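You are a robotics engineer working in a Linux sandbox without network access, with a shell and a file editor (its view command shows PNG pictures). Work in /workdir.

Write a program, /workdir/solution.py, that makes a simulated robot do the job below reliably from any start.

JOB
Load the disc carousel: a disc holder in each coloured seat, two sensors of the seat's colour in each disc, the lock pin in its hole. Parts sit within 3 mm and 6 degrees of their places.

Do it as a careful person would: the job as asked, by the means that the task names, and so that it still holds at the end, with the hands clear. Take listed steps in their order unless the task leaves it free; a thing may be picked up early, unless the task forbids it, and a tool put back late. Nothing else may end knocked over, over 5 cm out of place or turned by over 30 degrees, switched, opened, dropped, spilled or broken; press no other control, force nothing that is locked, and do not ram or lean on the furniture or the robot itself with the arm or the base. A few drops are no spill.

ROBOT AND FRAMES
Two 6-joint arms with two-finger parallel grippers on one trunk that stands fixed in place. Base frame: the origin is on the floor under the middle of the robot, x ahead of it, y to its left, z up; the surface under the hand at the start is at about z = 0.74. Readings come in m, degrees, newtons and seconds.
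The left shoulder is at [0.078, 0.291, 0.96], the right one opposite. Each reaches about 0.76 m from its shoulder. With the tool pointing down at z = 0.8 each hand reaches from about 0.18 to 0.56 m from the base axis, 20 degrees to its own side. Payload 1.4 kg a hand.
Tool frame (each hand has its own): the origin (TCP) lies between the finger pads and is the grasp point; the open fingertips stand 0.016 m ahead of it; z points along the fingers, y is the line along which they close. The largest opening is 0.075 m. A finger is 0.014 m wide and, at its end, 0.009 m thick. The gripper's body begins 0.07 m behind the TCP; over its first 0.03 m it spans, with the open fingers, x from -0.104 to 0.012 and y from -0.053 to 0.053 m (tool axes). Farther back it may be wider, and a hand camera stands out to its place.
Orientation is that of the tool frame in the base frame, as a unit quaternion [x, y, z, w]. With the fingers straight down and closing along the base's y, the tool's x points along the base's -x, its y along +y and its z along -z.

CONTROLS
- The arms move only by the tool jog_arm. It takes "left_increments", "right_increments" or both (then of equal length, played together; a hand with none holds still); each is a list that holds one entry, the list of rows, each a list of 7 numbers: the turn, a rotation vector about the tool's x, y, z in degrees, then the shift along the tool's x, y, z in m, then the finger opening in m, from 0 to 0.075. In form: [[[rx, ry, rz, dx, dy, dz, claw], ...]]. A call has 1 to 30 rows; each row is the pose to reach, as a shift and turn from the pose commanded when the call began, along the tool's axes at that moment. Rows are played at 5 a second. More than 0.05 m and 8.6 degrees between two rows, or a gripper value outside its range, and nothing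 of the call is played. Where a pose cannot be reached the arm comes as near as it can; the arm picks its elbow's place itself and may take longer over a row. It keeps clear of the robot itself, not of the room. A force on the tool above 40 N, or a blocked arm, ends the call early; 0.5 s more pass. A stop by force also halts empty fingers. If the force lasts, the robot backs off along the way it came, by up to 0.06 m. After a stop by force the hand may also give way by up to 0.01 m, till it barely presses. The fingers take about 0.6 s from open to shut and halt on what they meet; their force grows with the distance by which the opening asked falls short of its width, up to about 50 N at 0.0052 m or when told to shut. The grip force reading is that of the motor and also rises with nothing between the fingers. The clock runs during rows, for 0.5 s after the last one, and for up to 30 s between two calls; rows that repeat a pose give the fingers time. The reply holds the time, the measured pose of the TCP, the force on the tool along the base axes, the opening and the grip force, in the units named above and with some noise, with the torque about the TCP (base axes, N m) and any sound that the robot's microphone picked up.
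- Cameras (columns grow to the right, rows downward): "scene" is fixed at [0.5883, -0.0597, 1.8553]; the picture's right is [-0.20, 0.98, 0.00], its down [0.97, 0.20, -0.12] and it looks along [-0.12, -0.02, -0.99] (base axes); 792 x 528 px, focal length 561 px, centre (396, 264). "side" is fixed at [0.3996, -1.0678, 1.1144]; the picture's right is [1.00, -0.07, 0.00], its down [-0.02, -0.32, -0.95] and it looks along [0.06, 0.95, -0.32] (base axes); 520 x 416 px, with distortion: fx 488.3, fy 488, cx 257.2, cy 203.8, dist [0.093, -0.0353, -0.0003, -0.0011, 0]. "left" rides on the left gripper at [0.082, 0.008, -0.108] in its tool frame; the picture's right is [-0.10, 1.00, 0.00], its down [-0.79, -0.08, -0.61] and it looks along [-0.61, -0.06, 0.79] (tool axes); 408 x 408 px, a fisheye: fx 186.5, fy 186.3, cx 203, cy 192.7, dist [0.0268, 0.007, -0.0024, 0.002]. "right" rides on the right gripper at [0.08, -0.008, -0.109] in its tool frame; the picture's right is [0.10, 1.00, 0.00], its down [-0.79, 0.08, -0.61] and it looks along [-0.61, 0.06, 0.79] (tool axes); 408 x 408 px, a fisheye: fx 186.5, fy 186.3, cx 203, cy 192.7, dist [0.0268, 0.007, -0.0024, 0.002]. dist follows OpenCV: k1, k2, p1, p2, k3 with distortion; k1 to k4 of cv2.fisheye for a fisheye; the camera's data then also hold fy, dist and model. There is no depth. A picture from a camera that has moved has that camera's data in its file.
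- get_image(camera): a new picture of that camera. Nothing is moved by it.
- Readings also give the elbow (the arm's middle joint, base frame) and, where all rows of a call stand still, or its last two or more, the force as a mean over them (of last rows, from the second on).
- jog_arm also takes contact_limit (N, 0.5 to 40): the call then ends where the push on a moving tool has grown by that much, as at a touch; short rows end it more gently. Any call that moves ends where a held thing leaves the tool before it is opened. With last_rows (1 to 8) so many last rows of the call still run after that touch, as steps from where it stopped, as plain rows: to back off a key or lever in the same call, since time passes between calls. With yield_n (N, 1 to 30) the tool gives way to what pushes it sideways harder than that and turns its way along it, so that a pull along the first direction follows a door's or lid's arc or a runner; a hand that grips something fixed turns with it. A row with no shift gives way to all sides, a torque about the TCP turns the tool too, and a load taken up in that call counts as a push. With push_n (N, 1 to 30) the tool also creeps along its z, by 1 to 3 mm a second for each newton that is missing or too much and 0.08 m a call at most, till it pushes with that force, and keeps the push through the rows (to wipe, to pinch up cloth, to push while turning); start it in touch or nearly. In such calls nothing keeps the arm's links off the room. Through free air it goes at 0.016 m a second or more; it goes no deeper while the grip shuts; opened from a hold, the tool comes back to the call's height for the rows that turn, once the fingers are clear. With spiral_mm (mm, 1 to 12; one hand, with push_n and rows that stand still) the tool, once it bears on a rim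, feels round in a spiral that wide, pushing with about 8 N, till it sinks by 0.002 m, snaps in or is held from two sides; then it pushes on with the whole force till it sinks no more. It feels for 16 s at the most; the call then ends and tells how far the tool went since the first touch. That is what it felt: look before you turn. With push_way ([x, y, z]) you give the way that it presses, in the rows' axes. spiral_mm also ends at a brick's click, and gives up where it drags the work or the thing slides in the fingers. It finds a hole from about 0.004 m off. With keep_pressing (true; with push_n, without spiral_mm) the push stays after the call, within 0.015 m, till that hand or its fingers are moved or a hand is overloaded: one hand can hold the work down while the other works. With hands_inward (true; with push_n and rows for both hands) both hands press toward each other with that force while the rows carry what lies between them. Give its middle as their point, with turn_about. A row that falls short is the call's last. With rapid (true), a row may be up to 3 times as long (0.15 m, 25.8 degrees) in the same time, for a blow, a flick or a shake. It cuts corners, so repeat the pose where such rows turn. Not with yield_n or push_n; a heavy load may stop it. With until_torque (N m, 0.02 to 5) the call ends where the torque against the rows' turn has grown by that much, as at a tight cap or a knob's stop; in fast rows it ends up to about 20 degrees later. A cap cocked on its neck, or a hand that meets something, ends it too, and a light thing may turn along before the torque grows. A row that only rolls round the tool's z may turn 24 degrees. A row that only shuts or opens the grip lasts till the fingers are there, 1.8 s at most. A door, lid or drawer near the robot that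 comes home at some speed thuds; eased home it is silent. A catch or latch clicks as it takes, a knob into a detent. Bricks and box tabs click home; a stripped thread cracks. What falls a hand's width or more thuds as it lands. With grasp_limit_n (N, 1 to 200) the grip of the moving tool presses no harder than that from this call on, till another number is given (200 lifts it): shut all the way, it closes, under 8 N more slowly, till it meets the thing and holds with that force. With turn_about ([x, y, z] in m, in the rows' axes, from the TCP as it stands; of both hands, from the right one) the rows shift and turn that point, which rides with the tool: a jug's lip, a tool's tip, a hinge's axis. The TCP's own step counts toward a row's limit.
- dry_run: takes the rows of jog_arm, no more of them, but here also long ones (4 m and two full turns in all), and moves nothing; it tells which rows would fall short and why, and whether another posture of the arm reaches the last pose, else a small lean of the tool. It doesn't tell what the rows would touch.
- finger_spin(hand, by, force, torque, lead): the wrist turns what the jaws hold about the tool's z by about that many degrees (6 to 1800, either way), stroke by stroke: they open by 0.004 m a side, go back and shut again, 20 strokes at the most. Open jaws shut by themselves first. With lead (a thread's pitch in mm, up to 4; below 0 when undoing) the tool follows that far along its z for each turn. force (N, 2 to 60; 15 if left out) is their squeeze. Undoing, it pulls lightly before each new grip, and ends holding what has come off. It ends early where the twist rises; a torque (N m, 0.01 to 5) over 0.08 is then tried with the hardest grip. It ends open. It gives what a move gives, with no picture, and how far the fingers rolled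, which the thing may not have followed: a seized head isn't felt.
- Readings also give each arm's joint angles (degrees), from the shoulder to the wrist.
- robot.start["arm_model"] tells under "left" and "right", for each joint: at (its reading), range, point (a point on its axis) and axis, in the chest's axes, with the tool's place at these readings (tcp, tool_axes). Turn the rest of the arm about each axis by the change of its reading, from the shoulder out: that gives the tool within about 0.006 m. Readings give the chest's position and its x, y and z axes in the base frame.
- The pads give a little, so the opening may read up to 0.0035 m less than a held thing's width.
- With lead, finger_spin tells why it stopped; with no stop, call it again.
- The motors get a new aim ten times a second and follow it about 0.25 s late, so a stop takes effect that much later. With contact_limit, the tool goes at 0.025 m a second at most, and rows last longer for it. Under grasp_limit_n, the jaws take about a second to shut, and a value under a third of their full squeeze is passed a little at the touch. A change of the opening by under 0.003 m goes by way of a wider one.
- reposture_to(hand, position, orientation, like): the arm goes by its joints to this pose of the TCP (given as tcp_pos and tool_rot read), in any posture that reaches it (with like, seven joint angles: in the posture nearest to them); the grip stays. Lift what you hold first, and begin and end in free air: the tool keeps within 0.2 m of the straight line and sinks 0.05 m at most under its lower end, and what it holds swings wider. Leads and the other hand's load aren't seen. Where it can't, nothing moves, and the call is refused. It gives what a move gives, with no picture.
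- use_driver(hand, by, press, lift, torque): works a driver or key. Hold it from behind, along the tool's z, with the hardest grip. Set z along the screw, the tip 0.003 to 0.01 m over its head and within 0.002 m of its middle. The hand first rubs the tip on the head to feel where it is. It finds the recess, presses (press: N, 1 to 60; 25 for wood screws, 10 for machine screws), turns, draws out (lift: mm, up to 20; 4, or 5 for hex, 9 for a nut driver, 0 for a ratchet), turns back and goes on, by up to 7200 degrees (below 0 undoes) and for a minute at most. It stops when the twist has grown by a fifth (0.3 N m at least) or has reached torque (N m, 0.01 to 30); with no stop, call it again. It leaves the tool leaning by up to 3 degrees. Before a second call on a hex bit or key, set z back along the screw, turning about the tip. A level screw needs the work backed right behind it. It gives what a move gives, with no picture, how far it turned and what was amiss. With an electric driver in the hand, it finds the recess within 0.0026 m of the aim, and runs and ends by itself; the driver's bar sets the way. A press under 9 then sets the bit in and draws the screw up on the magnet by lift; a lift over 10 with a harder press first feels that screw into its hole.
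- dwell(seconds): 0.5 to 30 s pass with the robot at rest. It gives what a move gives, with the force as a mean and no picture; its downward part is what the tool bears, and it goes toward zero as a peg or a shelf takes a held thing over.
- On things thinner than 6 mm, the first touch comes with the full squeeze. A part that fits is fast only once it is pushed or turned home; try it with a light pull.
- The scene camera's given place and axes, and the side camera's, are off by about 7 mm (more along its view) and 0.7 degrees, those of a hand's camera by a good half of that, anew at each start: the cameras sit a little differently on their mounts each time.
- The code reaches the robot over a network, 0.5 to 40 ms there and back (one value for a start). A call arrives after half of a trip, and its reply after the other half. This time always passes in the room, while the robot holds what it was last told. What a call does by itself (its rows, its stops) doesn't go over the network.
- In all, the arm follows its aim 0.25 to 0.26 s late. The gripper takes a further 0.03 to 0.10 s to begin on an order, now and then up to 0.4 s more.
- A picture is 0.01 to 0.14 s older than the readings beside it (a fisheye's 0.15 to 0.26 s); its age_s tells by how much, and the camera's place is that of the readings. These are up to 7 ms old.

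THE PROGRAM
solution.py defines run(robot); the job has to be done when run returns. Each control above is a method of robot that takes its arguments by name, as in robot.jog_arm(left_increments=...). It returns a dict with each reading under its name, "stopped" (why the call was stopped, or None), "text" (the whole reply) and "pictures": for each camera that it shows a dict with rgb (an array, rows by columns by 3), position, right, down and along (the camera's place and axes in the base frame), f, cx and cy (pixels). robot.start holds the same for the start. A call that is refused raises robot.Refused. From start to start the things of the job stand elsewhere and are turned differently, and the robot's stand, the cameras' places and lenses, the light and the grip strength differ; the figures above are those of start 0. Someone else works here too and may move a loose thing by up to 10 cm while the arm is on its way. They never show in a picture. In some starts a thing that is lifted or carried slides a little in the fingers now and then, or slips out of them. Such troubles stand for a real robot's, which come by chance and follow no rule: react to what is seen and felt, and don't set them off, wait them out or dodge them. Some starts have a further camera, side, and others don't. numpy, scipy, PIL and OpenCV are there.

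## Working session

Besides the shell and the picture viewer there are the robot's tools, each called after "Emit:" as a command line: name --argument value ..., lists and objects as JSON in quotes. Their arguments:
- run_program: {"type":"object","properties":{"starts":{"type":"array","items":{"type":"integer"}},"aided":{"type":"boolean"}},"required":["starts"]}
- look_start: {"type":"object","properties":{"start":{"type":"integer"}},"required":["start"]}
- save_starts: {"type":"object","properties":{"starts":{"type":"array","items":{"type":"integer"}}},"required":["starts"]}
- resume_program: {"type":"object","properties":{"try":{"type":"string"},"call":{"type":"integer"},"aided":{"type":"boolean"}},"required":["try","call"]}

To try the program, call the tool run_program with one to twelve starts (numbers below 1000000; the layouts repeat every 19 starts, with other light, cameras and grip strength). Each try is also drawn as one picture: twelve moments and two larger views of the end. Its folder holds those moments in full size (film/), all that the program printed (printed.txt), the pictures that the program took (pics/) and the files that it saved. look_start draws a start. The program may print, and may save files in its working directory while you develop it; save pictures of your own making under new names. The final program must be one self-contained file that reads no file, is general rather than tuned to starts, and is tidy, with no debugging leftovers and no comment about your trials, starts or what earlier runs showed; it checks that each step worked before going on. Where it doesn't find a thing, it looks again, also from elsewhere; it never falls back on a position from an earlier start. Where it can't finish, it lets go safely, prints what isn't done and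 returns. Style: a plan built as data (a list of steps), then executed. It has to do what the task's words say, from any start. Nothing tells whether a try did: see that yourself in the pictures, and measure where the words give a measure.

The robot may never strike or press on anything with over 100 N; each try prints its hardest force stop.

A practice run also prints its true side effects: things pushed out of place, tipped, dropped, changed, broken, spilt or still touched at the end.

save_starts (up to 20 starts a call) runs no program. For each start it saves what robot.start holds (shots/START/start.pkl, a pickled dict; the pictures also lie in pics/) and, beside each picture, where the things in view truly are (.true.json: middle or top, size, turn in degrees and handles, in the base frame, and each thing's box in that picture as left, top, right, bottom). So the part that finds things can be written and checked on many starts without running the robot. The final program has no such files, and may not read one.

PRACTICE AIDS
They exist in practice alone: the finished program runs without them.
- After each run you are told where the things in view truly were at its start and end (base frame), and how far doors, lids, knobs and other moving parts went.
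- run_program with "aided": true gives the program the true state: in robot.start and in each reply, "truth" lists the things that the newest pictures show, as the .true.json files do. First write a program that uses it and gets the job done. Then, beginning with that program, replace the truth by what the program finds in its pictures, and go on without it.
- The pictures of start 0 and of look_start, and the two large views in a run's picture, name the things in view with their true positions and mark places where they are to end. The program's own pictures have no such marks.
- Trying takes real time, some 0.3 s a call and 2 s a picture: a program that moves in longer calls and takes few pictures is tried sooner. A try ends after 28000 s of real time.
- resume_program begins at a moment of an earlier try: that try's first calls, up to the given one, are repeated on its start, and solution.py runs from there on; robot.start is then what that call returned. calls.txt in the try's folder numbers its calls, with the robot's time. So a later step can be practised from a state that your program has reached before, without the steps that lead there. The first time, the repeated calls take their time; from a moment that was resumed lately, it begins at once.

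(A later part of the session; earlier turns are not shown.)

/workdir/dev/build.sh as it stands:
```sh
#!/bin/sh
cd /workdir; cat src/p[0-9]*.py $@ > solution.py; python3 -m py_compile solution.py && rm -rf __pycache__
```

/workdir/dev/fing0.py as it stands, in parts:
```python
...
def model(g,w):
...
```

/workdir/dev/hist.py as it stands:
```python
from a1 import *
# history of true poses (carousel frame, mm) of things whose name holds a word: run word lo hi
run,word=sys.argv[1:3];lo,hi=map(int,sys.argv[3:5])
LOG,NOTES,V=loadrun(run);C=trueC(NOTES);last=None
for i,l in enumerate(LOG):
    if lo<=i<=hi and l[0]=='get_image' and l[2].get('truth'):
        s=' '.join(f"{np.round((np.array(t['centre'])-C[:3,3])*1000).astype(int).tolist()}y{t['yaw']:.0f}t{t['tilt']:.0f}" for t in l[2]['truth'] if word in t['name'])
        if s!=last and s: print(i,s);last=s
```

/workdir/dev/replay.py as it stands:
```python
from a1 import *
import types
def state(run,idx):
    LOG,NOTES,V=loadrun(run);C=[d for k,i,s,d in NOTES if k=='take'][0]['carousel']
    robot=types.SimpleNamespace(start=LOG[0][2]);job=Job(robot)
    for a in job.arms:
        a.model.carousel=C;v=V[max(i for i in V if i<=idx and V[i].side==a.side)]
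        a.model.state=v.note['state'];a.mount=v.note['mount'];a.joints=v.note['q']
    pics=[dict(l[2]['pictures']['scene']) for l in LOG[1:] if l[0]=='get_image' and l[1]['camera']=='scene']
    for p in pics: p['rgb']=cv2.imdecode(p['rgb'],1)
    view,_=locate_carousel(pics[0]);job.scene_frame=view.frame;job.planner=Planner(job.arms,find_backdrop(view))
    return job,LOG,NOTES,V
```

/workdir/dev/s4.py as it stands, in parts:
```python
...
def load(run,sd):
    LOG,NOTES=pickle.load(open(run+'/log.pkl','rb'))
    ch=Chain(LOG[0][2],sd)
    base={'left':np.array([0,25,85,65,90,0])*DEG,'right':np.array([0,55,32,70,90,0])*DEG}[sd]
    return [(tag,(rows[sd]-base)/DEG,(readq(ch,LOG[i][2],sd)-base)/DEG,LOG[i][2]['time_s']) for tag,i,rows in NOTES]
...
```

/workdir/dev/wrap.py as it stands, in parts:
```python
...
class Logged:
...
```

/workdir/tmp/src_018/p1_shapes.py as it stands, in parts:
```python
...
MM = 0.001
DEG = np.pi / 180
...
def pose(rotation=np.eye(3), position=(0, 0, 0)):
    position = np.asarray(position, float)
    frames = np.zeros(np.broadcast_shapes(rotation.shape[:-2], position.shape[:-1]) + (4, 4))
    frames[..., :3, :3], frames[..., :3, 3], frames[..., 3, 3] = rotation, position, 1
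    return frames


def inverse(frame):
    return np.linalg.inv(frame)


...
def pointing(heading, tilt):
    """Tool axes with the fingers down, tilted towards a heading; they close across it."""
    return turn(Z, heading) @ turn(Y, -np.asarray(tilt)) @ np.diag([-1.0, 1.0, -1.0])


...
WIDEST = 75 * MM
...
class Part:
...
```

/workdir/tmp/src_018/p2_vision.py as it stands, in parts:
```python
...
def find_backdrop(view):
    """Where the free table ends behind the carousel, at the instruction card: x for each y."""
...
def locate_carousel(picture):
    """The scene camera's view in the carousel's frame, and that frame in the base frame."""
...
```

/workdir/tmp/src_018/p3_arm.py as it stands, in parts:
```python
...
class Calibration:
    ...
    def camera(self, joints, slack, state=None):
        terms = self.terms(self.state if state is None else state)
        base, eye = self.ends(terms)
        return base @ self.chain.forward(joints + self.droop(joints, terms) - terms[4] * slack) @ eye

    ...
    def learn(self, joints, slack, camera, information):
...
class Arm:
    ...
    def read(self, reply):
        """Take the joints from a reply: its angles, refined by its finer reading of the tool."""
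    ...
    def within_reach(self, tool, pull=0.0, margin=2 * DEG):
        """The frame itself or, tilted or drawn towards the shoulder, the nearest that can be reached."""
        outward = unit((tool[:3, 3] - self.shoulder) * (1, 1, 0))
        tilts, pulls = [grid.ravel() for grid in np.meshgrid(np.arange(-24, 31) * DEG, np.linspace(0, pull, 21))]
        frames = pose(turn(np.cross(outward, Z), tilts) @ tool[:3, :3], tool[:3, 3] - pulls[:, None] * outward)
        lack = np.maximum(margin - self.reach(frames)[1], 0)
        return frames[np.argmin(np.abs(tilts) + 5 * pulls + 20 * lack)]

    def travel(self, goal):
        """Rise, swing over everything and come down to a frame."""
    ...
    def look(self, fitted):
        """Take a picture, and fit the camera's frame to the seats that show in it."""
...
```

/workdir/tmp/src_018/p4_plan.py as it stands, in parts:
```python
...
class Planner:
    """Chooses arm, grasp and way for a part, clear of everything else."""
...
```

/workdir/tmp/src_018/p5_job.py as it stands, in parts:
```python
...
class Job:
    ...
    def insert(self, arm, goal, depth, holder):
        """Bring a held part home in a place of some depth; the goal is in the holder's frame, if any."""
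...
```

```bash
cd /workdir; export OMP_NUM_THREADS=1 OPENBLAS_NUM_THREADS=1; python3 - <<'E'
import sys;sys.path.insert(0,'dev')
from replay import *
job,LOG,NOTES,V=state('018_9',612)
for k,i,s,d in NOTES:
    if k=='send' and i==614:
        a=job.arms[1];Q=d['cmds']
        for qa,qb in zip(Q[4:8],Q[5:9]):
            print([tuple(((a.model.camera(q,np.zeros(6))@inverse(a.mount))[:3,3]*1000).round().astype(int).tolist()) for q in np.linspace(qa,qb,7)])
print(LOG[613][0],len(LOG[613][1]['right_increments'][0]),LOG[613][2]['time_s']-LOG[612][2]['time_s'],LOG[613][2]['text'][:900])
print(np.array(LOG[613][1]['right_increments'][0]).round(3))
print(LOG[614][2]['text'][:500])
E
```

```text
[(208, -245, 175), (196, -228, 178), (179, -212, 180), (159, -198, 180), (135, -185, 179), (108, -174, 176), (77, -164, 171)]
[(77, -164, 171), (74, -152, 169), (70, -139, 167), (66, -126, 165), (62, -113, 162), (57, -101, 160), (53, -88, 159)]
[(53, -88, 159), (47, -76, 158), (42, -64, 158), (36, -51, 158), (30, -39, 158), (24, -27, 159), (17, -16, 159)]
[(17, -16, 159), (23, 4, 160), (26, 24, 161), (29, 43, 161), (29, 62, 160), (29, 80, 159), (26, 98, 158)]
jog_arm 23 5.2000000000000455 time_s: 771.5
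left_tcp_pos: [0.1771, 0.5786, 0.9704]
left_tool_rot: [-0.534, 0.846, 0.009, 0.01]
left_contact_force: [0.3, -0.9, -1.7]
left_torque: [-0.01, 0.01, 0.02]
left_width: 0.0411
left_gripper_force: 0.1
left_joint angles: [-66.7, 14.8, 0.0, 89.8, 73.9, 90.3, -2.3]
left_elbow: [0.0978, 0.3809, 1.2135]
right_tcp_pos: [0.5157, 0.0799, 0.8619]
right_tool_rot: [-0.55, 0.756, 0.213, 0.285]
right_contact_force: [0.7, -0.4, 2.1]
right_torque: [-0.05, 0.08, -0.05]
right_width: 0.0244
right_gripper_force: 55.0
right_joint angles: [35.2, 55.4, 0.0, 56.2, 33.1, 66.1, -29.1]
right_elbow: [0.2527, -0.1649, 1.1067]
right joints allow a turn about the tool's z of: [150.0, -90.0]
chest position: [-0.0, -0.0001, 0.96]
chest axes: [[1.0, 0.0, 0.0], [0.0, 1.0, 0.0], [0.0, 0.0, 1.0]]
[[  0.258   0.803  -0.299  -0.011  -0.002  -0.015   0.   ]
 [  0.257   0.801  -0.298  -0.027  -0.004  -0.033   0.   ]
 [  0.105   0.329  -0.122  -0.039  -0.006  -0.051   0.   ]
 [  0.007  -2.111   0.089  -0.061  -0.008  -0.068   0.   ]
 [  0.007  -2.111   0.089  -0.061  -0.008  -0.068   0.   ]
 [ -3.187  -1.277  -3.416  -0.048   0.006  -0.085   0.   ]
 [ -6.396  -0.525  -6.928  -0.031   0.016  -0.104   0.   ]
 [ -9.623   0.145 -10.44   -0.008   0.023  -0.124   0.   ]
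 [-12.866   0.734 -13.949   0.019   0.026  -0.145   0.   ]
 [-16.129   1.242 -17.451   0.05    0.025  -0.167   0.   ]
 [-21.033   2.438 -23.325   0.063   0.047  -0.175   0.   ]
 [-26.026   3.414 -29.116   0.077   0.069  -0.184   0.   ]
 [-31.113   4.173 -34.806   0.091   0.09   -0.194   0.   ]
 [-36.39    4.134 -40.268   0.103   0.11   -0.207   0.   ]
 [-41.745   3.861 -45.613   0.116   0.129  -0.22    0.   ]
 [-47.182   3.352 -50.819   0.129   0.148  -0.235   0.   ]
 [-52.685   2.549 -55.875   0.129   0.188  -0.241   0.   ]
 [-58.266   1.537 -60.768   0.134   0.226  -0.249   0.   ]
 [-63.931   0.316 -65.472   0.145   0.259  -0.26    0.   ]
 [-63.931   0.316 -65.472   0.145   0.259  -0.26    0.   ]
 [-63.978   0.013 -65.46    0.159   0.261  -0.245   0.   ]
 [-63.998  -0.003 -65.479   0.172   0.262  -0.232   0.   ]
 [-63.998  -0.003 -65.479   0.172   0.262  -0.232   0.   ]]
time_s: 772.2
left_tcp_pos: [0.1771, 0.5786, 0.9704]
left_tool_rot: [-0.534, 0.846, 0.009, 0.01]
left_contact_force: [-0.5, -0.4, -1.0]
left_torque: [-0.02, 0.02, 0.02]
left_width: 0.0411
left_gripper_force: 0.1
left_joint angles: [-66.7, 14.8, 0.0, 89.8, 73.9, 90.3, -2.3]
left_elbow: [0.0978, 0.3809, 1.2135]
right_tcp_pos: [0.5162, 0.0793, 0.8619]
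right_tool_rot: [-0.549, 0.756, 0.212, 0.286]
right_contact_force: [-0.8, -1.2, -0.8]
right_torque: [0.04, -0.07, 0.02]
right_width: 0.0244
right_gri
```

```bash
cd /workdir; export OMP_NUM_THREADS=1 OPENBLAS_NUM_THREADS=1; grep -E "TAKE|TROUBLE|HUNT|NOT SITS|GAVE|MISSED|TEXT|DOWN" runs/018_start10/log.txt | cut -c1-150 | grep -B2 -A3 -E "TROUBLE|MISSED|NOT" | grep -v "found \[\]" | head -90
```

```text
 138  TAKE left bla[63.1 205.5 10.8]176/0.72 tilt 0 w [58.0] pad [0.0 0.0 16.0] skew [0. 0.] cost 1.9 last True
 168  TAKE left bla[-34.3 374.6 10.8]-121/0.73 tilt 0 w [54.3] pad [-1.9 0.0 16.0] skew [0. 0.] cost 1.9 last True
 172 TROUBLE the part isn't where it was
 184  HUNT [-32.4 377.2 75.8] ['black'] found ['bla[-38.1 436.4 10.8]-121/0.81']
 184  TAKE left bla[-26.1 262.4 10.8]-18/0.69 tilt 0 w [54.3] pad [-1.9 0.0 16.0] skew [0. 0.] cost 1.9 last True
 219  TAKE left bla[-38.1 436.4 10.8]-121/0.81 tilt 0 w [58.0] pad [0.0 0.0 16.0] skew [0. 0.] cost 1.9 last True
--
 670  TAKE left yel[-106.1 162.5 29.0]152/0.81 tilt 0 w [10.6] pad [0.0 0.0 26.0] skew [0. 0.] cost 0.6 last True
 710  TAKE right ora[170.5 -209.6 33.8]0/0.97 tilt 0 w [22.2] pad [0.0 0.0 37.0] skew [0. 0.] cost 0.7 last True
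 837 TROUBLE the part doesn't go in
 837  DOWN ora[-120.0 150.0 33.8]0/0.00 tilt 0
 854  TAKE left ora[-120.1 150.6 33.7]0/0.00 tilt 0 w [22.2] pad [0.0 0.0 37.0] skew [0. 0.] cost 0.7 last True
 978 TROUBLE the part doesn't go in
 978  DOWN ora[-105.0 165.0 33.8]0/0.00 tilt 0
 993  TAKE left ora[-103.8 164.1 33.7]0/0.00 tilt 0 w [22.2] pad [0.0 0.0 37.0] skew [0. 0.] cost 0.7 last True
1030   NOT SITS black off [0.4 1.4 0.0][0.0 0.0 0.4]
1030   NOT SITS red off [0.7 -0.2 0.0][0.0 0.0 -1.5]
1030   NOT SITS red off [0.5 -0.3 0.0][0.0 0.0 0.1]
1034   NOT SITS red off [0.7 -0.2 0.0][0.0 0.0 -1.5]
1034   NOT SITS red off [0.5 -0.3 0.0][0.0 0.0 0.1]
1038   NOT SITS red off [0.5 -0.3 0.0][0.0 0.0 0.1]
1038 TROUBLE no longer in place: red sensor in the outer slot
1065  HUNT [140.0 0.0 0.0] ['red'] found ['red[32.1 100.6 85.4]72/0.93']
1067  TAKE left red[32.1 100.6 85.4]72/0.93 tilt 0 w [25.1] pad [0.0 0.0 32.0] skew [0. 0.] cost 1.0 last True
1107   NOT SITS red off [0.2 -0.4 -0.0][0.0 0.0 -1.3]
1107   NOT SITS red off [-0.5 -0.8 -0.0][0.0 0.0 0.1]
1111   NOT SITS red off [0.2 -0.4 -0.0][0.0 0.0 -1.3]
1111   NOT SITS red off [-0.5 -0.8 -0.0][0.0 0.0 0.1]
1115   NOT SITS red off [-0.5 -0.8 -0.0][0.0 0.0 0.1]
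1115 TROUBLE no longer in place: red sensor in the outer slot
1142  HUNT [140.0 0.0 0.0] ['red'] found ['red[32.6 99.6 85.7]72/0.92']
```

```bash
cd /workdir; export OMP_NUM_THREADS=1 OPENBLAS_NUM_THREADS=1; awk '$1>=720 && $1<=775' runs/018_start10/log.txt | cut -c1-150; python3 dev/hist.py 018_10 pin 720 1030; awk '$1>=1003 && $1<=1038' runs/018_start10/log.txt | grep -vE "sits (gre|blu|pur|yel|bla)|refit (gre|blu|pur|yel)" | cut -c1-150
```

```text
 721   look r False 18 0.95 tip moved [-0.1 -0.0 0.0] q [8, 59, 62, 58, 90, -82]
 721     refit orange 60/62 [-0.2 0.1 0.0][0.0 0.0 0.0] at [170.4 -208.5 0.1] 0.0
 722   grip [0.0 21.4] 54.7
 722   held off [-0.0 -0.1 -0.2][-0.1 0.0 0.0]
 723   line z [82.3] miss [-2.2 -0.1 -5.1] F [-0.7, -0.2, -1.9]
 723  PUT [-116.0 0.0 22.0]
 727   look r True 168 0.97 tip moved [0.6 -1.0 0.3] q [54, 20, 110, 48, 89, -35]
 727     refit orange 51/62 [0.0 -0.1 -0.1][0.0 0.0 -0.0] at [-117.0 1.0 68.3] -0.2
 728   line z [99.3] miss [0.6 -0.3 -1.1] F [0.5, 0.5, 1.6]
 730   look r True 134 0.94 tip moved [-0.3 -0.0 -0.2] q [54, 22, 112, 44, 89, -35]
 730     refit orange 49/62 [-0.0 0.0 0.0][-0.0 0.0 0.0] at [-115.7 -0.4 50.7] -0.0
 736   settle True 6 [-1.2 -2.6 4.7] -> [0.3 0.2 3.7][-0.2 0.1 -0.8]
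 737   dip [7.2] moved [-2.1 -2.9 -6.4] F [-0.9, -2.1, -1.1]
 738   press [9.0 0.0] moved [0.6 0.6 -7.8] F [0.3, 0.6, 3.3]
 739   press [9.0 0.0] moved [0.8 0.6 -0.5] F [-0.9, -0.6, 7.6]
 740   press [9.0 3.0] moved [0.1 -0.1 -0.5] F [-3.0, -3.1, 6.4]
 742   look r True 131 0.99 tip moved [-0.5 0.4 0.9] q [54, 24, 113, 41, 89, -34]
 742     refit orange 42/62 [-0.0 0.0 0.0][0.0 -0.0 -0.0] at [-115.6 0.7 35.4] -0.9
 743   line z [96.7] miss [-0.9 -1.5 -1.0] F [-0.4, 0.8, -2.8]
 747   settle True 4 [-1.5 -2.3 2.5] -> [0.1 0.0 4.0][-0.5 -0.0 -0.1]
 748   dip [7.5] moved [-1.6 -2.8 -8.9] F [-2.2, -1.3, -0.7]
 749   press [9.0 0.0] moved [1.0 1.3 -5.2] F [-1.4, -2.4, 6.7]
 750   press [9.0 0.0] moved [-0.5 0.5 -0.3] F [-0.4, -0.2, 8.9]
 751   press [9.0 3.0] moved [0.1 -0.4 -0.5] F [-3.4, -3.3, 7.7]
 753   look r True 134 0.97 tip moved [-0.0 0.1 0.8] q [54, 25, 113, 41, 90, -34]
 753     refit orange 45/62 [0.0 -0.0 -0.0][0.0 -0.0 0.0] at [-115.6 0.6 35.9] -0.7
 754   line z [96.7] miss [0.4 0.0 -0.6] F [-0.3, 0.5, -2.7]
 755   settle True 1 [-0.3 -0.9 2.9] -> [0.0 0.0 2.4][-0.9 0.4 0.4]
 756   dip [5.9] moved [-1.1 -1.5 -6.5] F [-0.3, 0.2, 0.8]
 757   press [9.0 0.0] moved [0.8 1.4 -5.2] F [-0.1, -0.1, 5.7]
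 758   press [9.0 0.0] moved [0.0 0.1 -0.3] F [-0.9, -1.3, 8.7]
 759   press [9.0 3.0] moved [-0.1 -0.0 -0.1] F [-2.9, -3.2, 8.0]
 761   look r True 132 1.0 tip moved [-0.2 -0.5 0.6] q [54, 25, 111, 43, 89, -35]
 761     refit orange 47/62 [-0.0 -0.0 -0.0][0.0 -0.0 -0.0] at [-115.7 0.5 36.9] 0.2
 762   line z [96.7] miss [-0.1 -0.4 -0.6] F [-1.1, -0.2, -2.1]
 770   settle False 8 [-0.9 -1.5 2.9] -> [0.1 0.3 3.2][-1.7 0.7 -0.5]
 771   dip [6.7] moved [-1.5 -2.3 -7.0] F [0.8, 0.5, 0.4]
 772   press [9.0 0.0] moved [0.7 1.1 -4.7] F [-0.5, 0.7, 7.0]
 773   press [9.0 0.0] moved [-0.0 0.0 -0.3] F [-1.5, -1.4, 9.0]
 774   press [9.0 3.0] moved [0.0 -0.2 -0.4] F [-3.7, -3.9, 6.8]
721 [170, -209, 23]y175t0
727 [-117, 1, 92]y175t1
730 [-116, 0, 74]y175t0
742 [-116, 0, 59]y174t0
753 [-116, 1, 59]y174t1
761 [-116, 1, 60]y175t2
776 [-115, 1, 61]y174t2
791 [-115, 1, 61]y173t3
806 [-115, 1, 61]y172t3
821 [-115, 1, 62]y174t3
836 [-115, 1, 62]y173t3
841 [-120, 151, 49]y174t0
844 [-121, 150, 31]y174t0
847 [-120, 151, 23]y174t0
871 [-115, -1, 91]y24t1
874 [-117, -1, 73]y24t1
888 [-116, 0, 61]y25t1
898 [-116, -1, 61]y23t1
923 [-116, -1, 62]y23t1
938 [-116, -1, 62]y23t2
953 [-116, -1, 61]y23t1
962 [-116, -1, 62]y23t2
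977 [-116, -1, 63]y23t2
983 [-105, 164, 47]y172t0
986 [-105, 165, 31]y172t0
989 [-104, 164, 23]y172t0
1010 [-116, -2, 91]y172t1
1013 [-116, -2, 73]y172t1
1020 [-116, 0, 45]y173t2
1024 [-116, 0, 45]y173t0
1004   look l True 60 0.95 tip moved [0.4 0.5 0.3] q [37, 22, 128, 28, 90, 82]
1004     refit orange 59/62 [-0.1 0.3 0.0][0.0 0.0 0.0] at [-104.2 164.4 0.0] 0.0
1005   grip [0.0 21.2] 55.0
1005   held off [-0.0 -0.0 0.0][0.1 -0.1 0.0]
1006   line z [82.0] miss [-1.4 1.8 -1.1] F [0.7, 1.3, -2.4]
1006  PUT [-116.0 0.0 22.0]
1010   look l True 116 0.98 tip moved [-0.4 -0.0 0.2] q [57, 34, 89, 54, 89, 102]
1010     refit orange 48/62 [0.1 0.1 0.1][0.0 0.0 -0.0] at [-116.0 -2.1 68.3] -0.1
1011   line z [98.9] miss [-0.3 -1.1 -1.1] F [-0.5, -0.8, 2.4]
1013   look l True 82 0.94 tip moved [0.2 -0.4 0.0] q [57, 36, 91, 50, 89, 102]
1013     refit orange 48/62 [-0.1 -0.1 -0.1][-0.0 -0.0 0.0] at [-116.3 -1.6 50.8] -0.1
1014   settle True 1 [-1.4 0.0 4.9] -> [0.3 0.3 4.4][0.8 0.0 0.5]
1015   dip [7.9] moved [-0.7 1.0 -7.4] F [2.7, -4.2, -0.6]
1016   press [9.0 0.0] moved [-0.2 -0.1 -8.8] F [0.9, -0.1, 2.0]
1017   press [9.0 0.0] moved [-0.5 -0.0 -9.5] F [0.6, -0.5, 1.2]
1018   press [6.7 0.0] moved [-0.2 0.2 -2.5] F [0.4, 0.2, 4.9]
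1020   look l True 59 0.89 tip moved [0.4 0.1 0.4] q [57, 39, 92, 46, 90, 102]
1020     refit orange 44/62 [0.1 0.1 0.1][0.0 -0.0 0.0] at [-115.8 0.1 22.7] 0.6
1021   grip [35.2 34.9] 0.0
1022   line z [104.6] miss [-0.7 1.9 -3.0] F [-0.1, -0.2, -0.8]
1024   look l True 103 0.77 tip moved [-0.2 -0.2 -0.1] q [57, 36, 90, 53, 90, 102]
1024     refit orange 56/62 [0.4 0.1 0.0][0.0 0.0 -0.0] at [-115.4 0.2 22.0] 0.6
1024   sits orange off [0.6 0.2 0.0][0.0 0.0 0.6]
1030   look r True 179 1.02 tip moved [0.1 0.2 0.5] q [36, 38, 72, 69, 89, 2]
1030     refit black 7/8 [0.0 0.0 0.0][0.0 0.0 -0.0] at [92.4 1.4 46.0] 0.4
1030   NOT SITS black off [0.4 1.4 0.0][0.0 0.0 0.4]
1030     refit black 11/14 [0.2 -0.1 0.0][0.0 0.0 0.0] at [28.5 87.0 46.0] 73.1
1030     refit black 17/17 [-0.2 -0.4 0.0][0.0 0.0 -0.5] at [-74.5 54.9 46.0] 143.4
1030     refit black 32/37 [-2.2 0.7 -0.0][0.0 0.0 -0.0] at [-73.1 -53.7 46.0] -143.2
1030     refit black 23/23 [0.4 0.4 0.0][0.0 0.0 -1.0] at [28.5 -87.7 46.0] -72.8
1030     refit red 3/2 [0.0 -0.0 0.0][0.0 0.0 0.0] at [24.9 75.0 57.0] 71.6
1030   NOT SITS red off [0.7 -0.2 0.0][0.0 0.0 -1.5]
1030     refit red 0/0 [0.0 -0.0 0.0][0.0 0.0 0.0] at [32.5 99.6 57.0] 73.2
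1030   NOT SITS red off [0.5 -0.3 0.0][0.0 0.0 0.1]
1030     refit orange 55/62 [-0.7 -0.2 0.0][0.0 0.0 -0.0] at [-116.2 -0.1 22.0] 0.6
1030   sits orange off [-0.2 -0.1 0.0][0.0 0.0 0.6]
1034   look r True 155 1.01 tip moved [-0.7 0.2 -0.3] q [30, 36, 75, 67, 90, -39]
1034     refit black 20/21 [0.2 -0.3 -0.0][0.0 0.0 -0.1] at [92.7 1.1 46.0] 0.3
1034     refit red 0/0 [0.0 -0.0 0.0][0.0 0.0 0.0] at [24.9 75.0 57.0] 71.6
1034   NOT SITS red off [0.7 -0.2 0.0][0.0 0.0 -1.5]
1034     refit red 0/0 [0.0 -0.0 0.0][0.0 0.0 0.0] at [32.5 99.6 57.0] 73.2
1034   NOT SITS red off [0.5 -0.3 0.0][0.0 0.0 0.1]
1038   look r True 160 1.02 tip moved [1.3 -0.9 0.2] q [42, 37, 74, 68, 89, 43]
1038     refit red 58/58 [-0.1 0.0 -0.0][0.0 0.0 1.2] at [24.8 74.9 57.0] 72.8
1038   sits red off [0.6 -0.1 0.0][0.0 0.0 -0.3]
1038     refit red 0/0 [0.0 -0.0 0.0][0.0 0.0 0.0] at [32.5 99.6 57.0] 73.2
1038   NOT SITS red off [0.5 -0.3 0.0][0.0 0.0 0.1]
1038 TROUBLE no longer in place: red sensor in the outer slot
```

```bash
cd /workdir; export OMP_NUM_THREADS=1 OPENBLAS_NUM_THREADS=1; for r in 13 14; do echo == $r; grep -E "TAKE|TROUBLE|HUNT|NOT SITS|GAVE|MISSED|TEXT|DOWN" runs/018_start$r/log.txt | cut -c1-150 | grep -B1 -A3 -E "TROUBLE" ; grep -c MISSED runs/018_start$r/log.txt; done; grep -B7 -E "TROUBLE" runs/018_start13/log.txt | cut -c1-150;  awk '$1>=259 && $1<=273' runs/018_start9/log.txt | cut -c1-150
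```

```text
== 13
 205  TAKE right bla[-133.0 114.7 10.8]150/0.86 tilt 0 w [58.0] pad [0.0 0.0 16.0] skew [0. 0.] cost 2.5 last True
 231 TROUBLE the part has turned in the fingers
 231  DOWN bla[-120.0 180.0 10.8]0/0.00 tilt 0
 246  TAKE right bla[-121.9 177.2 10.7]0/0.00 tilt 0 w [58.0] pad [0.0 0.0 16.0] skew [0. 0.] cost 1.9 last True
 278  TAKE left bla[199.5 105.9 10.8]153/0.87 tilt 37 w [58.0] pad [0.0 0.0 16.0] skew [0. 0.] cost 6.5 last False
--
 314  TAKE right bla[-120.6 180.2 11.1]60/0.00 tilt 0 w [54.3] pad [-1.9 0.0 16.0] skew [0. 0.] cost 1.9 last True
 331 TROUBLE the part has turned in the fingers
 331  DOWN bla[-120.0 180.0 10.8]45/0.00 tilt 0
 346  TAKE right bla[-119.7 176.4 10.6]45/0.00 tilt 0 w [54.3] pad [-1.9 0.0 16.0] skew [0. 0.] cost 1.9 last True
 350 TROUBLE the part isn't where it was
 350  TAKE right bla[-61.3 181.5 10.8]45/0.73 tilt 0 w [54.3] pad [-1.9 0.0 16.0] skew [0. 0.] cost 2.1 last True
 382  TAKE right gre[107.9 -175.9 29.0]19/0.82 tilt 0 w [10.6] pad [0.0 0.0 26.0] skew [0. 0.] cost 0.1 last True
 418   MISSED [1.6 0.8 2.6] next [-1.0 1.0 2.3]
2
== 14
 139 TEXT {'stopped': 'stopped in row 4 (left hand): the held thing left the tool; the commanded pose is now the measured one', 'stopped in row 4 (lef
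 140 TROUBLE the left arm was stopped: stopped in row 4 (left hand): the held thing left the tool; the commanded pose is now the measured one
 152  HUNT [28.5 464.4 59.3] ['black'] found ['bla[28.5 459.5 10.8]-71/0.81']
 152  TAKE left bla[28.5 459.5 10.8]-71/0.81 tilt 0 w [54.3] pad [-1.9 0.0 16.0] skew [0. 0.] cost 1.9 last True
 186  TAKE right bla[-122.4 122.1 10.8]91/0.94 tilt 0 w [58.0] pad [0.0 0.0 16.0] skew [0. 0.] cost 2.7 last True
0
 225     refit black 128/141 [1.5 -0.0 -0.3][0.0 0.0 0.3] at [-133.0 114.6 -0.0] 150.6
 226   grip [0.0 56.2] 52.7
 226   held off [1.4 2.9 -10.6][-0.6 -0.0 0.1]
 227   line z [71.6] miss [-2.0 -1.9 -2.7] F [0.1, -0.3, -2.1]
 227  PUT [-74.4 -54.1 46.0]
 231   look r True 176 0.99 tip moved [0.0 -0.6 -0.0] q [30, 31, 96, 53, 91, 14]
 231     refit black 44/131 [-0.7 0.1 0.6][-0.1 -0.5 -0.2] at [-72.7 -53.7 74.3] -144.1
 231 TROUBLE the part has turned in the fingers
--
 325     refit black 119/126 [-0.1 -0.0 -0.0][0.0 0.0 0.2] at [-121.1 180.0 0.3] 59.6
 326   grip [0.0 53.6] 53.0
 326   held off [-0.0 -1.1 -1.5][-0.1 0.0 0.0]
 327   line z [62.7] miss [-0.7 -2.6 -4.0] F [0.0, -0.5, -2.0]
 327  PUT [28.4 -87.5 46.0]
 331   look r True 200 1.01 tip moved [0.2 0.3 -0.4] q [19, 50, 67, 63, 90, 7]
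 331     refit black 16/83 [-0.5 -1.8 -0.1][-0.3 -0.0 -0.3] at [27.8 -87.7 70.7] -72.7
 331 TROUBLE the part has turned in the fingers
--
 342     refit black 114/115 [0.0 0.1 -0.1][0.2 -0.0 0.1] at [-120.3 176.6 -0.3] 44.9
 343   grip [70.3 70.0] 0.1
 344   line z [66.3] miss [-2.1 -3.2 -2.7] F [0.1, -0.2, -1.9]
 346   look r False 24 0.96 tip moved [0.6 -0.1 -0.3] q [65, 58, 58, 64, 92, -64]
 346     refit black 122/123 [0.2 -0.5 -0.1][0.0 0.0 -0.2] at [-119.7 176.4 -0.1] 44.7
 346  TAKE right bla[-119.7 176.4 10.6]45/0.00 tilt 0 w [54.3] pad [-1.9 0.0 16.0] skew [0. 0.] cost 1.9 last True
 350   look r True 32 0.97 tip moved [-0.2 0.4 -0.1] q [63, 56, 59, 64, 90, -67]
 350 TROUBLE the part isn't where it was
 259   look r True 215 1.0 tip moved [0.0 -0.6 -0.1] q [34, 58, 36, 72, 92, 0]
 259     refit black 58/65 [0.6 -0.0 0.0][0.0 0.0 -0.5] at [93.0 -0.7 46.0] 0.7
 259   sits black off [1.0 -0.7 -0.0][0.0 0.0 0.7]
 259     refit black 62/65 [0.4 -0.2 0.0][0.0 0.0 0.8] at [28.2 88.1 46.0] 73.3
 259   sits black off [0.6 0.4 0.0][0.0 0.0 1.3]
 259     refit black 98/98 [0.2 -0.5 0.0][0.0 0.0 0.1] at [-74.8 55.2 46.0] 144.1
 259   sits black off [1.0 -0.7 0.0][0.0 0.0 0.1]
 259     refit black 98/112 [-0.2 0.2 0.0][0.0 0.0 -0.2] at [-73.8 -54.7 46.0] -144.5
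 259   sits black off [-0.1 0.9 0.0][0.0 0.0 -0.5]
 259     refit black 95/96 [0.3 0.7 0.0][0.0 0.0 0.2] at [28.8 -87.9 46.0] -71.7
 259   sits black off [0.5 0.2 0.0][0.0 0.0 0.3]
 259 STEP green sensor in the inner slot loose 11
 259  TAKE right gre[112.3 -440.8 29.0]13/0.78 tilt -24 w [10.6] pad [0.0 0.0 26.0] skew [0. 0.] cost 1.3 last True
 263   look r False 12 0.13 tip moved [0.3 0.1 0.2] q [-4, 69, 41, 66, 116, -111]
 263     refit green 58/58 [0.0 -0.0 -0.0][0.0 0.0 -0.2] at [114.7 -447.5 -0.0] 6.8
 264   line z [57.1] miss [-2.3 1.7 -5.2] F [6.4, 0.4, -0.8]
 266   look r False 14 0.19 tip moved [1.4 -0.2 0.3] q [-5, 80, 27, 71, 117, -104]
 266     refit green 58/58 [3.1 -2.5 -0.1][0.0 0.0 1.4] at [118.0 -449.5 -0.1] 8.2
 268   settle True 2 [-4.3 3.6 -4.9] -> [-0.7 -0.6 -0.1][-0.5 0.4 -0.1]
 269   line z [35.0] miss [-1.4 0.4 0.7] F [3.0, 0.2, 0.6]
 271   settle True 2 [-1.4 0.4 0.7] -> [-0.2 0.3 0.7][0.2 0.0 0.1]
 273   look r False 0 0.0 tip moved [0.3 -0.0 0.1] q [-5, 83, 24, 70, 116, -106]
 273     refit green 13/58 [-2.7 0.0 0.0][0.0 0.0 -0.2] at [115.3 -449.9 -0.1] 8.0
 273 TROUBLE the part isn't where it was
```

```bash
cd /workdir; export OMP_NUM_THREADS=1 OPENBLAS_NUM_THREADS=1; awk '$1>=205 && $1<=226' runs/018_start13/log.txt | cut -c1-150;python3 dev/hist.py 018_13 disc 325 340 | tr ' ' '\n' | paste -sd' ' | cut -c1-600; cat dev/v.py; rm -f tmp/a.png; python3 dev/v.py 018_13 3 80 225 231 325 331
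```

```text
 205  TAKE right bla[-133.0 114.7 10.8]150/0.86 tilt 0 w [58.0] pad [0.0 0.0 16.0] skew [0. 0.] cost 2.5 last True
 209   look r True 26 0.65 tip moved [-0.4 -0.9 0.3] q [50, 38, 93, 49, 89, 99]
 209     refit black 133/143 [-0.1 0.4 0.0][0.0 0.0 0.5] at [-133.1 114.3 0.0] 150.6
 210   line z [42.0] miss [-0.4 -1.2 -0.2] F [-0.7, 0.0, 1.8]
 212   look r False 10 0.48 tip moved [-0.4 0.0 -0.6] q [49, 42, 95, 43, 89, 98]
 212     refit black 131/141 [-1.5 -0.3 0.3][0.0 0.0 -0.3] at [-131.7 113.8 0.3] 150.3
 214   settle True 2 [-2.2 -0.7 -1.2] -> [-0.1 -0.6 -1.4][0.1 -0.1 -0.1]
 215   line z [26.3] miss [-0.8 0.9 9.8] F [-0.8, -1.6, 8.2]
 223   settle False 8 [-0.8 0.9 9.8] -> [1.7 3.0 10.1][-0.4 0.2 0.1]
 225   look r False 11 0.79 tip moved [-0.2 -0.2 0.2] q [49, 44, 92, 44, 89, 98]
 225     refit black 128/141 [1.5 -0.0 -0.3][0.0 0.0 0.3] at [-133.0 114.6 -0.0] 150.6
 226   grip [0.0 56.2] 52.7
 226   held off [1.4 2.9 -10.6][-0.6 -0.0 0.1]
325 [-73, -54, 56]y-54t0 [-74, 53, 56]y-126t0 [-122, 178, 10]y150t0 [27, 86, 56]y162t0 [90, 0, 56]y91t0 331 [-73, -54, 56]y-54t0 [-74, 53, 56]y-126t0 [25, -86, 77]y18t2 [27, 86, 56]y162t0 [90, 0, 56]y91t0 335 [-73, -54, 56]y-54t0 [-74, 53, 56]y-126t0 [-121, 177, 26]y137t3 [27, 86, 56]y162t0 [90, 0, 56]y91t0 338 [-73, -54, 56]y-54t0 [-74, 53, 56]y-126t0 [-124, 173, 14]y135t1 [27, 86, 56]y162t0 [90, 0, 56]y91t0
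from lib import *
# v.py RUN scale half idx...
LOG,NOTES,V=loadrun(sys.argv[1]);s,half=int(sys.argv[2]),int(sys.argv[3])
ims=[]
for i in map(int,sys.argv[4:]):
    a,b=crop(V[i],s,half);b=b.copy();cv2.putText(b,str(i),(3,14),0,0.5,(255,255,0),1);ims.append(b)
n=min(len(ims),max(1,1600//(2*half*s)));ims+=[ims[0]*0]*(-len(ims)%n)
sv('a.png',np.vstack([np.hstack(ims[i:i+n]) for i in range(0,len(ims),n)]))
```

View /workdir/tmp/a.png

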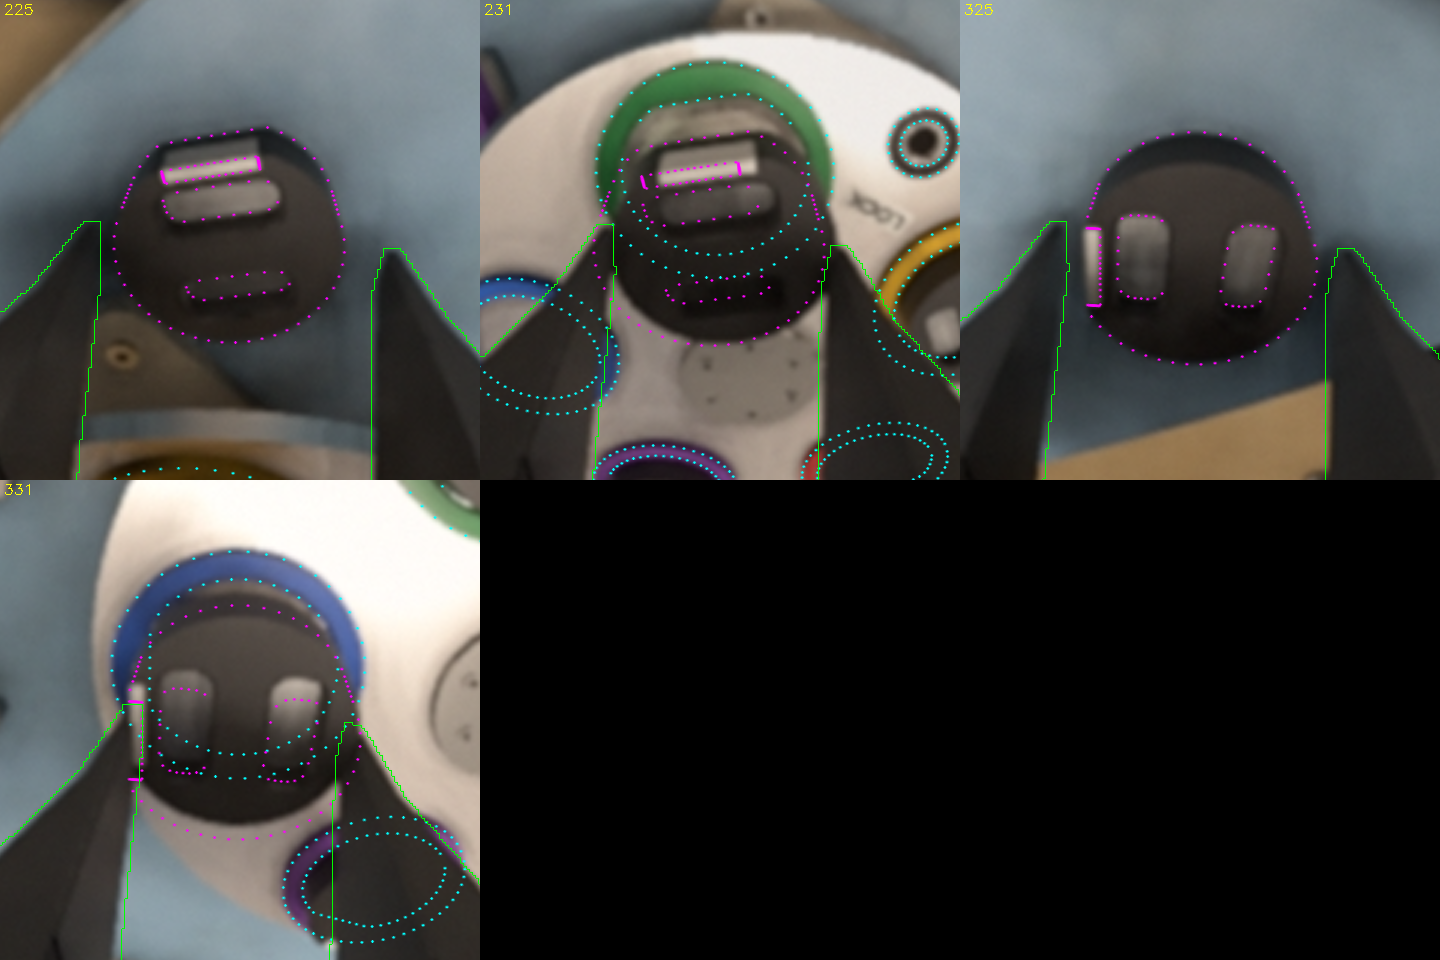

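```bash
cd /workdir; export OMP_NUM_THREADS=1 OPENBLAS_NUM_THREADS=1; ls runs/018_start13/ runs/018_start13/pics | head -12; ls runs/018_start13/pics runs/018_start10/pics | grep -E "side" ; sed -n 214,216p runs/018_start13/calls.txt | cut -c1-150
cat > dev/res.py <<'E'


# ---- dev resume: rebuild the job's state after call idx of an earlier run
import glob,types
def restore(robot,run,idx):
    L,N=pickle.load(open(glob.glob('/workdir/runs/'+run.replace('_','_start'))[0]+'/log.pkl','rb'))
    r=Logged(robot);r.start=L[0][2];LOG.append(('start',{},L[0][2],0));job=Job(r)
    C=[d for k,i,s,d in N if k=='take'][0]['carousel']
    for a in job.arms: a.model.carousel=C
    pic=[dict(l[2]['pictures']['scene']) for l in L[1:] if l[0]=='get_image' and l[1]['camera']=='scene'][0];pic['rgb']=cv2.imdecode(pic['rgb'],1)
    view,_=locate_carousel(pic);job.scene_frame=view.frame;job.planner=Planner(job.arms,find_backdrop(view))
    last=None
    for k,i,s,d in N:
        if i>idx+1: break
        a=job.arms[s=='right']
        if k=='look':
            if d['located']: a.model.learn(d['q'],d['slack'],d['frame'],d['fit'][1])
            a.mount=d['mount'];a.trim=d['frame']@inverse(a.model.camera(d['q'],d['slack']))
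        if k=='send': a.joints,a.command,a.slack,a.opening,a.width=d['q'],d['cmds'][-1],d['slack'],d['opening'],d['width'];last=(a,i)
        if k in('take','hunt'):
            job.loose=[Part(c,f,MM,0.9) for c,f in d['parts']];job.fitted={n:Part(c,f,MM,0.9) for n,(c,f) in d['fitted'].items()}
            for b in job.arms: b.held=None
        if k=='take': job.taken=d
        if k=='put':
            a.held=Part(job.taken['colour'],d['held']);job.loose=[p for p in job.loose if not np.allclose(p.frame,job.taken['frame'])]
        if k=='sight': a.held.frame=d['held']
    for a in job.arms:
        lastcall=max([i for i in range(1,idx+1) if a.side+'_increments' in L[i][1] or L[i][1].get('hand')==a.side])
        if L[lastcall][0]=='reposture_to': a.command=a.joints;a.read(L[lastcall][2])
    return job
def finish():
    for l in LOG[1:]:
        for p in l[2].get('pictures',{}).values(): p['rgb']=cv2.imencode('.png',p['rgb'])[1]
    pickle.dump((LOG,NOTES),open('log.pkl','wb'));open('log.txt','w').write('\n'.join(TXT)+'\n')
def run(robot):
    try: experiment(robot)
    except Exception: print(traceback.format_exc(limit=-4))
    finally: finish()
E
cat > /tmp/e.py <<'E'
def experiment(robot):
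    job=restore(robot,'018_13',215);l,r=job.arms
    robot.get_image(camera='scene')
    try: robot.get_image(camera='side')
    except robot.Refused: pass
    print(r.tool)
    for pos,head,tilt in (((-0.10,0.33,0.075),-75,30),((0.02,0.30,0.09),-115,30)):
        l.opening=WIDEST
        l.travel(l.within_reach(pose(pointing(head*DEG,tilt*DEG),pos)))
        job.look(l)
E
sh dev/build.sh dev/wrap.py dev/res.py /tmp/e.py
```

```text
runs/018_start13/:
calls.txt
film
film.png
log.pkl
log.txt
pics
printed.txt
solution.py

runs/018_start13/pics:
000_left.json
000_side.json
000_side.png
000_side.json
000_side.png
214 292.5 s jog_arm
215 293.8 s jog_arm
216 294.9 s jog_arm
```

Emit:
resume_program --try "018_start13" --call 215 --aided true

```text
start 13: the program ran to its end; ended at 309 s after 10 calls; force stops 0; side effects: none; picture: runs/019_start13/film.png
truly, at the start (base frame, m): disc holder middle [0.299, 0.044, 0.75], turned -119.0 degrees; green-top sensor middle [0.537, -0.246, 0.758], turned 109.0 degrees; green-top sensor middle [0.495, -0.489, 0.758], turned 93.0 degrees; disc holder middle [0.315, 0.291, 0.75], turned -87.0 degrees; blue-top sensor middle [0.4, -0.497, 0.758], turned 147.0 degrees; blue-top sensor middle [0.278, -0.271, 0.758], turned 163.0 degrees; disc holder middle [0.631, 0.036, 0.75], turned -116.0 degrees; purple-top sensor middle [0.505, -0.418, 0.758], turned 84.0 degrees; purple-top sensor middle [0.374, -0.212, 0.758], turned -136.0 degrees; disc holder middle [0.401, 0.188, 0.75], turned 168.0 degrees; red-top sensor middle [0.276, -0.351, 0.758], turned -78.0 degrees; red-top sensor middle [0.293, -0.215, 0.758], turned 100.0 degrees; disc holder middle [0.566, 0.251, 0.75], turned -80.0 degrees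; yellow-top sensor middle [0.658, -0.31, 0.758], turned 43.0 degrees; yellow-top sensor middle [0.28, -0.469, 0.758], turned -169.0 degrees; lock pin middle [0.62, -0.255, 0.763], turned -32.0 degrees
truly, at the end (base frame, m): disc holder middle [0.299, 0.044, 0.75], turned -119.0 degrees; green-top sensor middle [0.537, -0.246, 0.758], turned 109.0 degrees; green-top sensor middle [0.495, -0.489, 0.758], turned 93.0 degrees; disc holder middle [0.356, -0.016, 0.796], turned -126.0 degrees; blue-top sensor middle [0.4, -0.497, 0.758], turned 147.0 degrees; blue-top sensor middle [0.278, -0.271, 0.758], turned 163.0 degrees; disc holder middle [0.631, 0.036, 0.75], turned -116.0 degrees; purple-top sensor middle [0.505, -0.418, 0.758], turned 84.0 degrees; purple-top sensor middle [0.374, -0.212, 0.758], turned -136.0 degrees; disc holder middle [0.458, 0.016, 0.796], turned 162.0 degrees; red-top sensor middle [0.276, -0.351, 0.758], turned -78.0 degrees; red-top sensor middle [0.293, -0.215, 0.758], turned 100.0 degrees; disc holder middle [0.52, -0.069, 0.796], turned 91.0 degrees; yellow-top sensor middle [0.658, -0.31, 0.758], turned 43.0 degrees; yellow-top sensor middle [0.28, -0.469, 0.758], turned -169.0 degrees; lock pin middle [0.62, -0.255, 0.763], turned -32.0 degrees
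[[-0.7118  0.7024  0.0017 -0.1325]
 [ 0.7024  0.7118  0.0032  0.1147]
 [ 0.001   0.0034 -1.      0.0361]
 [ 0.      0.      0.      1.    ]]
```

```bash
cd /workdir; ls runs/019_start13/pics; python3 - <<'E'
import cv2,glob,numpy as np
fs=sorted(glob.glob('runs/019_start13/pics/*.png'));print(fs)
side=cv2.imread([f for f in fs if 'side' in f][-1]);L=[cv2.imread(f) for f in fs if 'left' in f][-2:]
ims=[cv2.resize(side[100:300,150:400],(800,640),interpolation=cv2.INTER_CUBIC)]+[cv2.resize(l[20:260,54:354],(800,640),interpolation=cv2.INTER_CUBIC) for l in L]
cv2.imwrite('tmp/a.png',(255*(np.vstack([np.hstack(ims[:2]),np.hstack([ims[2],ims[2]*0])])/255.)**0.7).astype(np.uint8))
E
```

```text
249_scene.json
249_scene.png
250_side.json
250_side.png
254_left.json
254_left.png
258_left.json
258_left.png
['runs/019_start13/pics/249_scene.png', 'runs/019_start13/pics/250_side.png', 'runs/019_start13/pics/254_left.png', 'runs/019_start13/pics/258_left.png']
```

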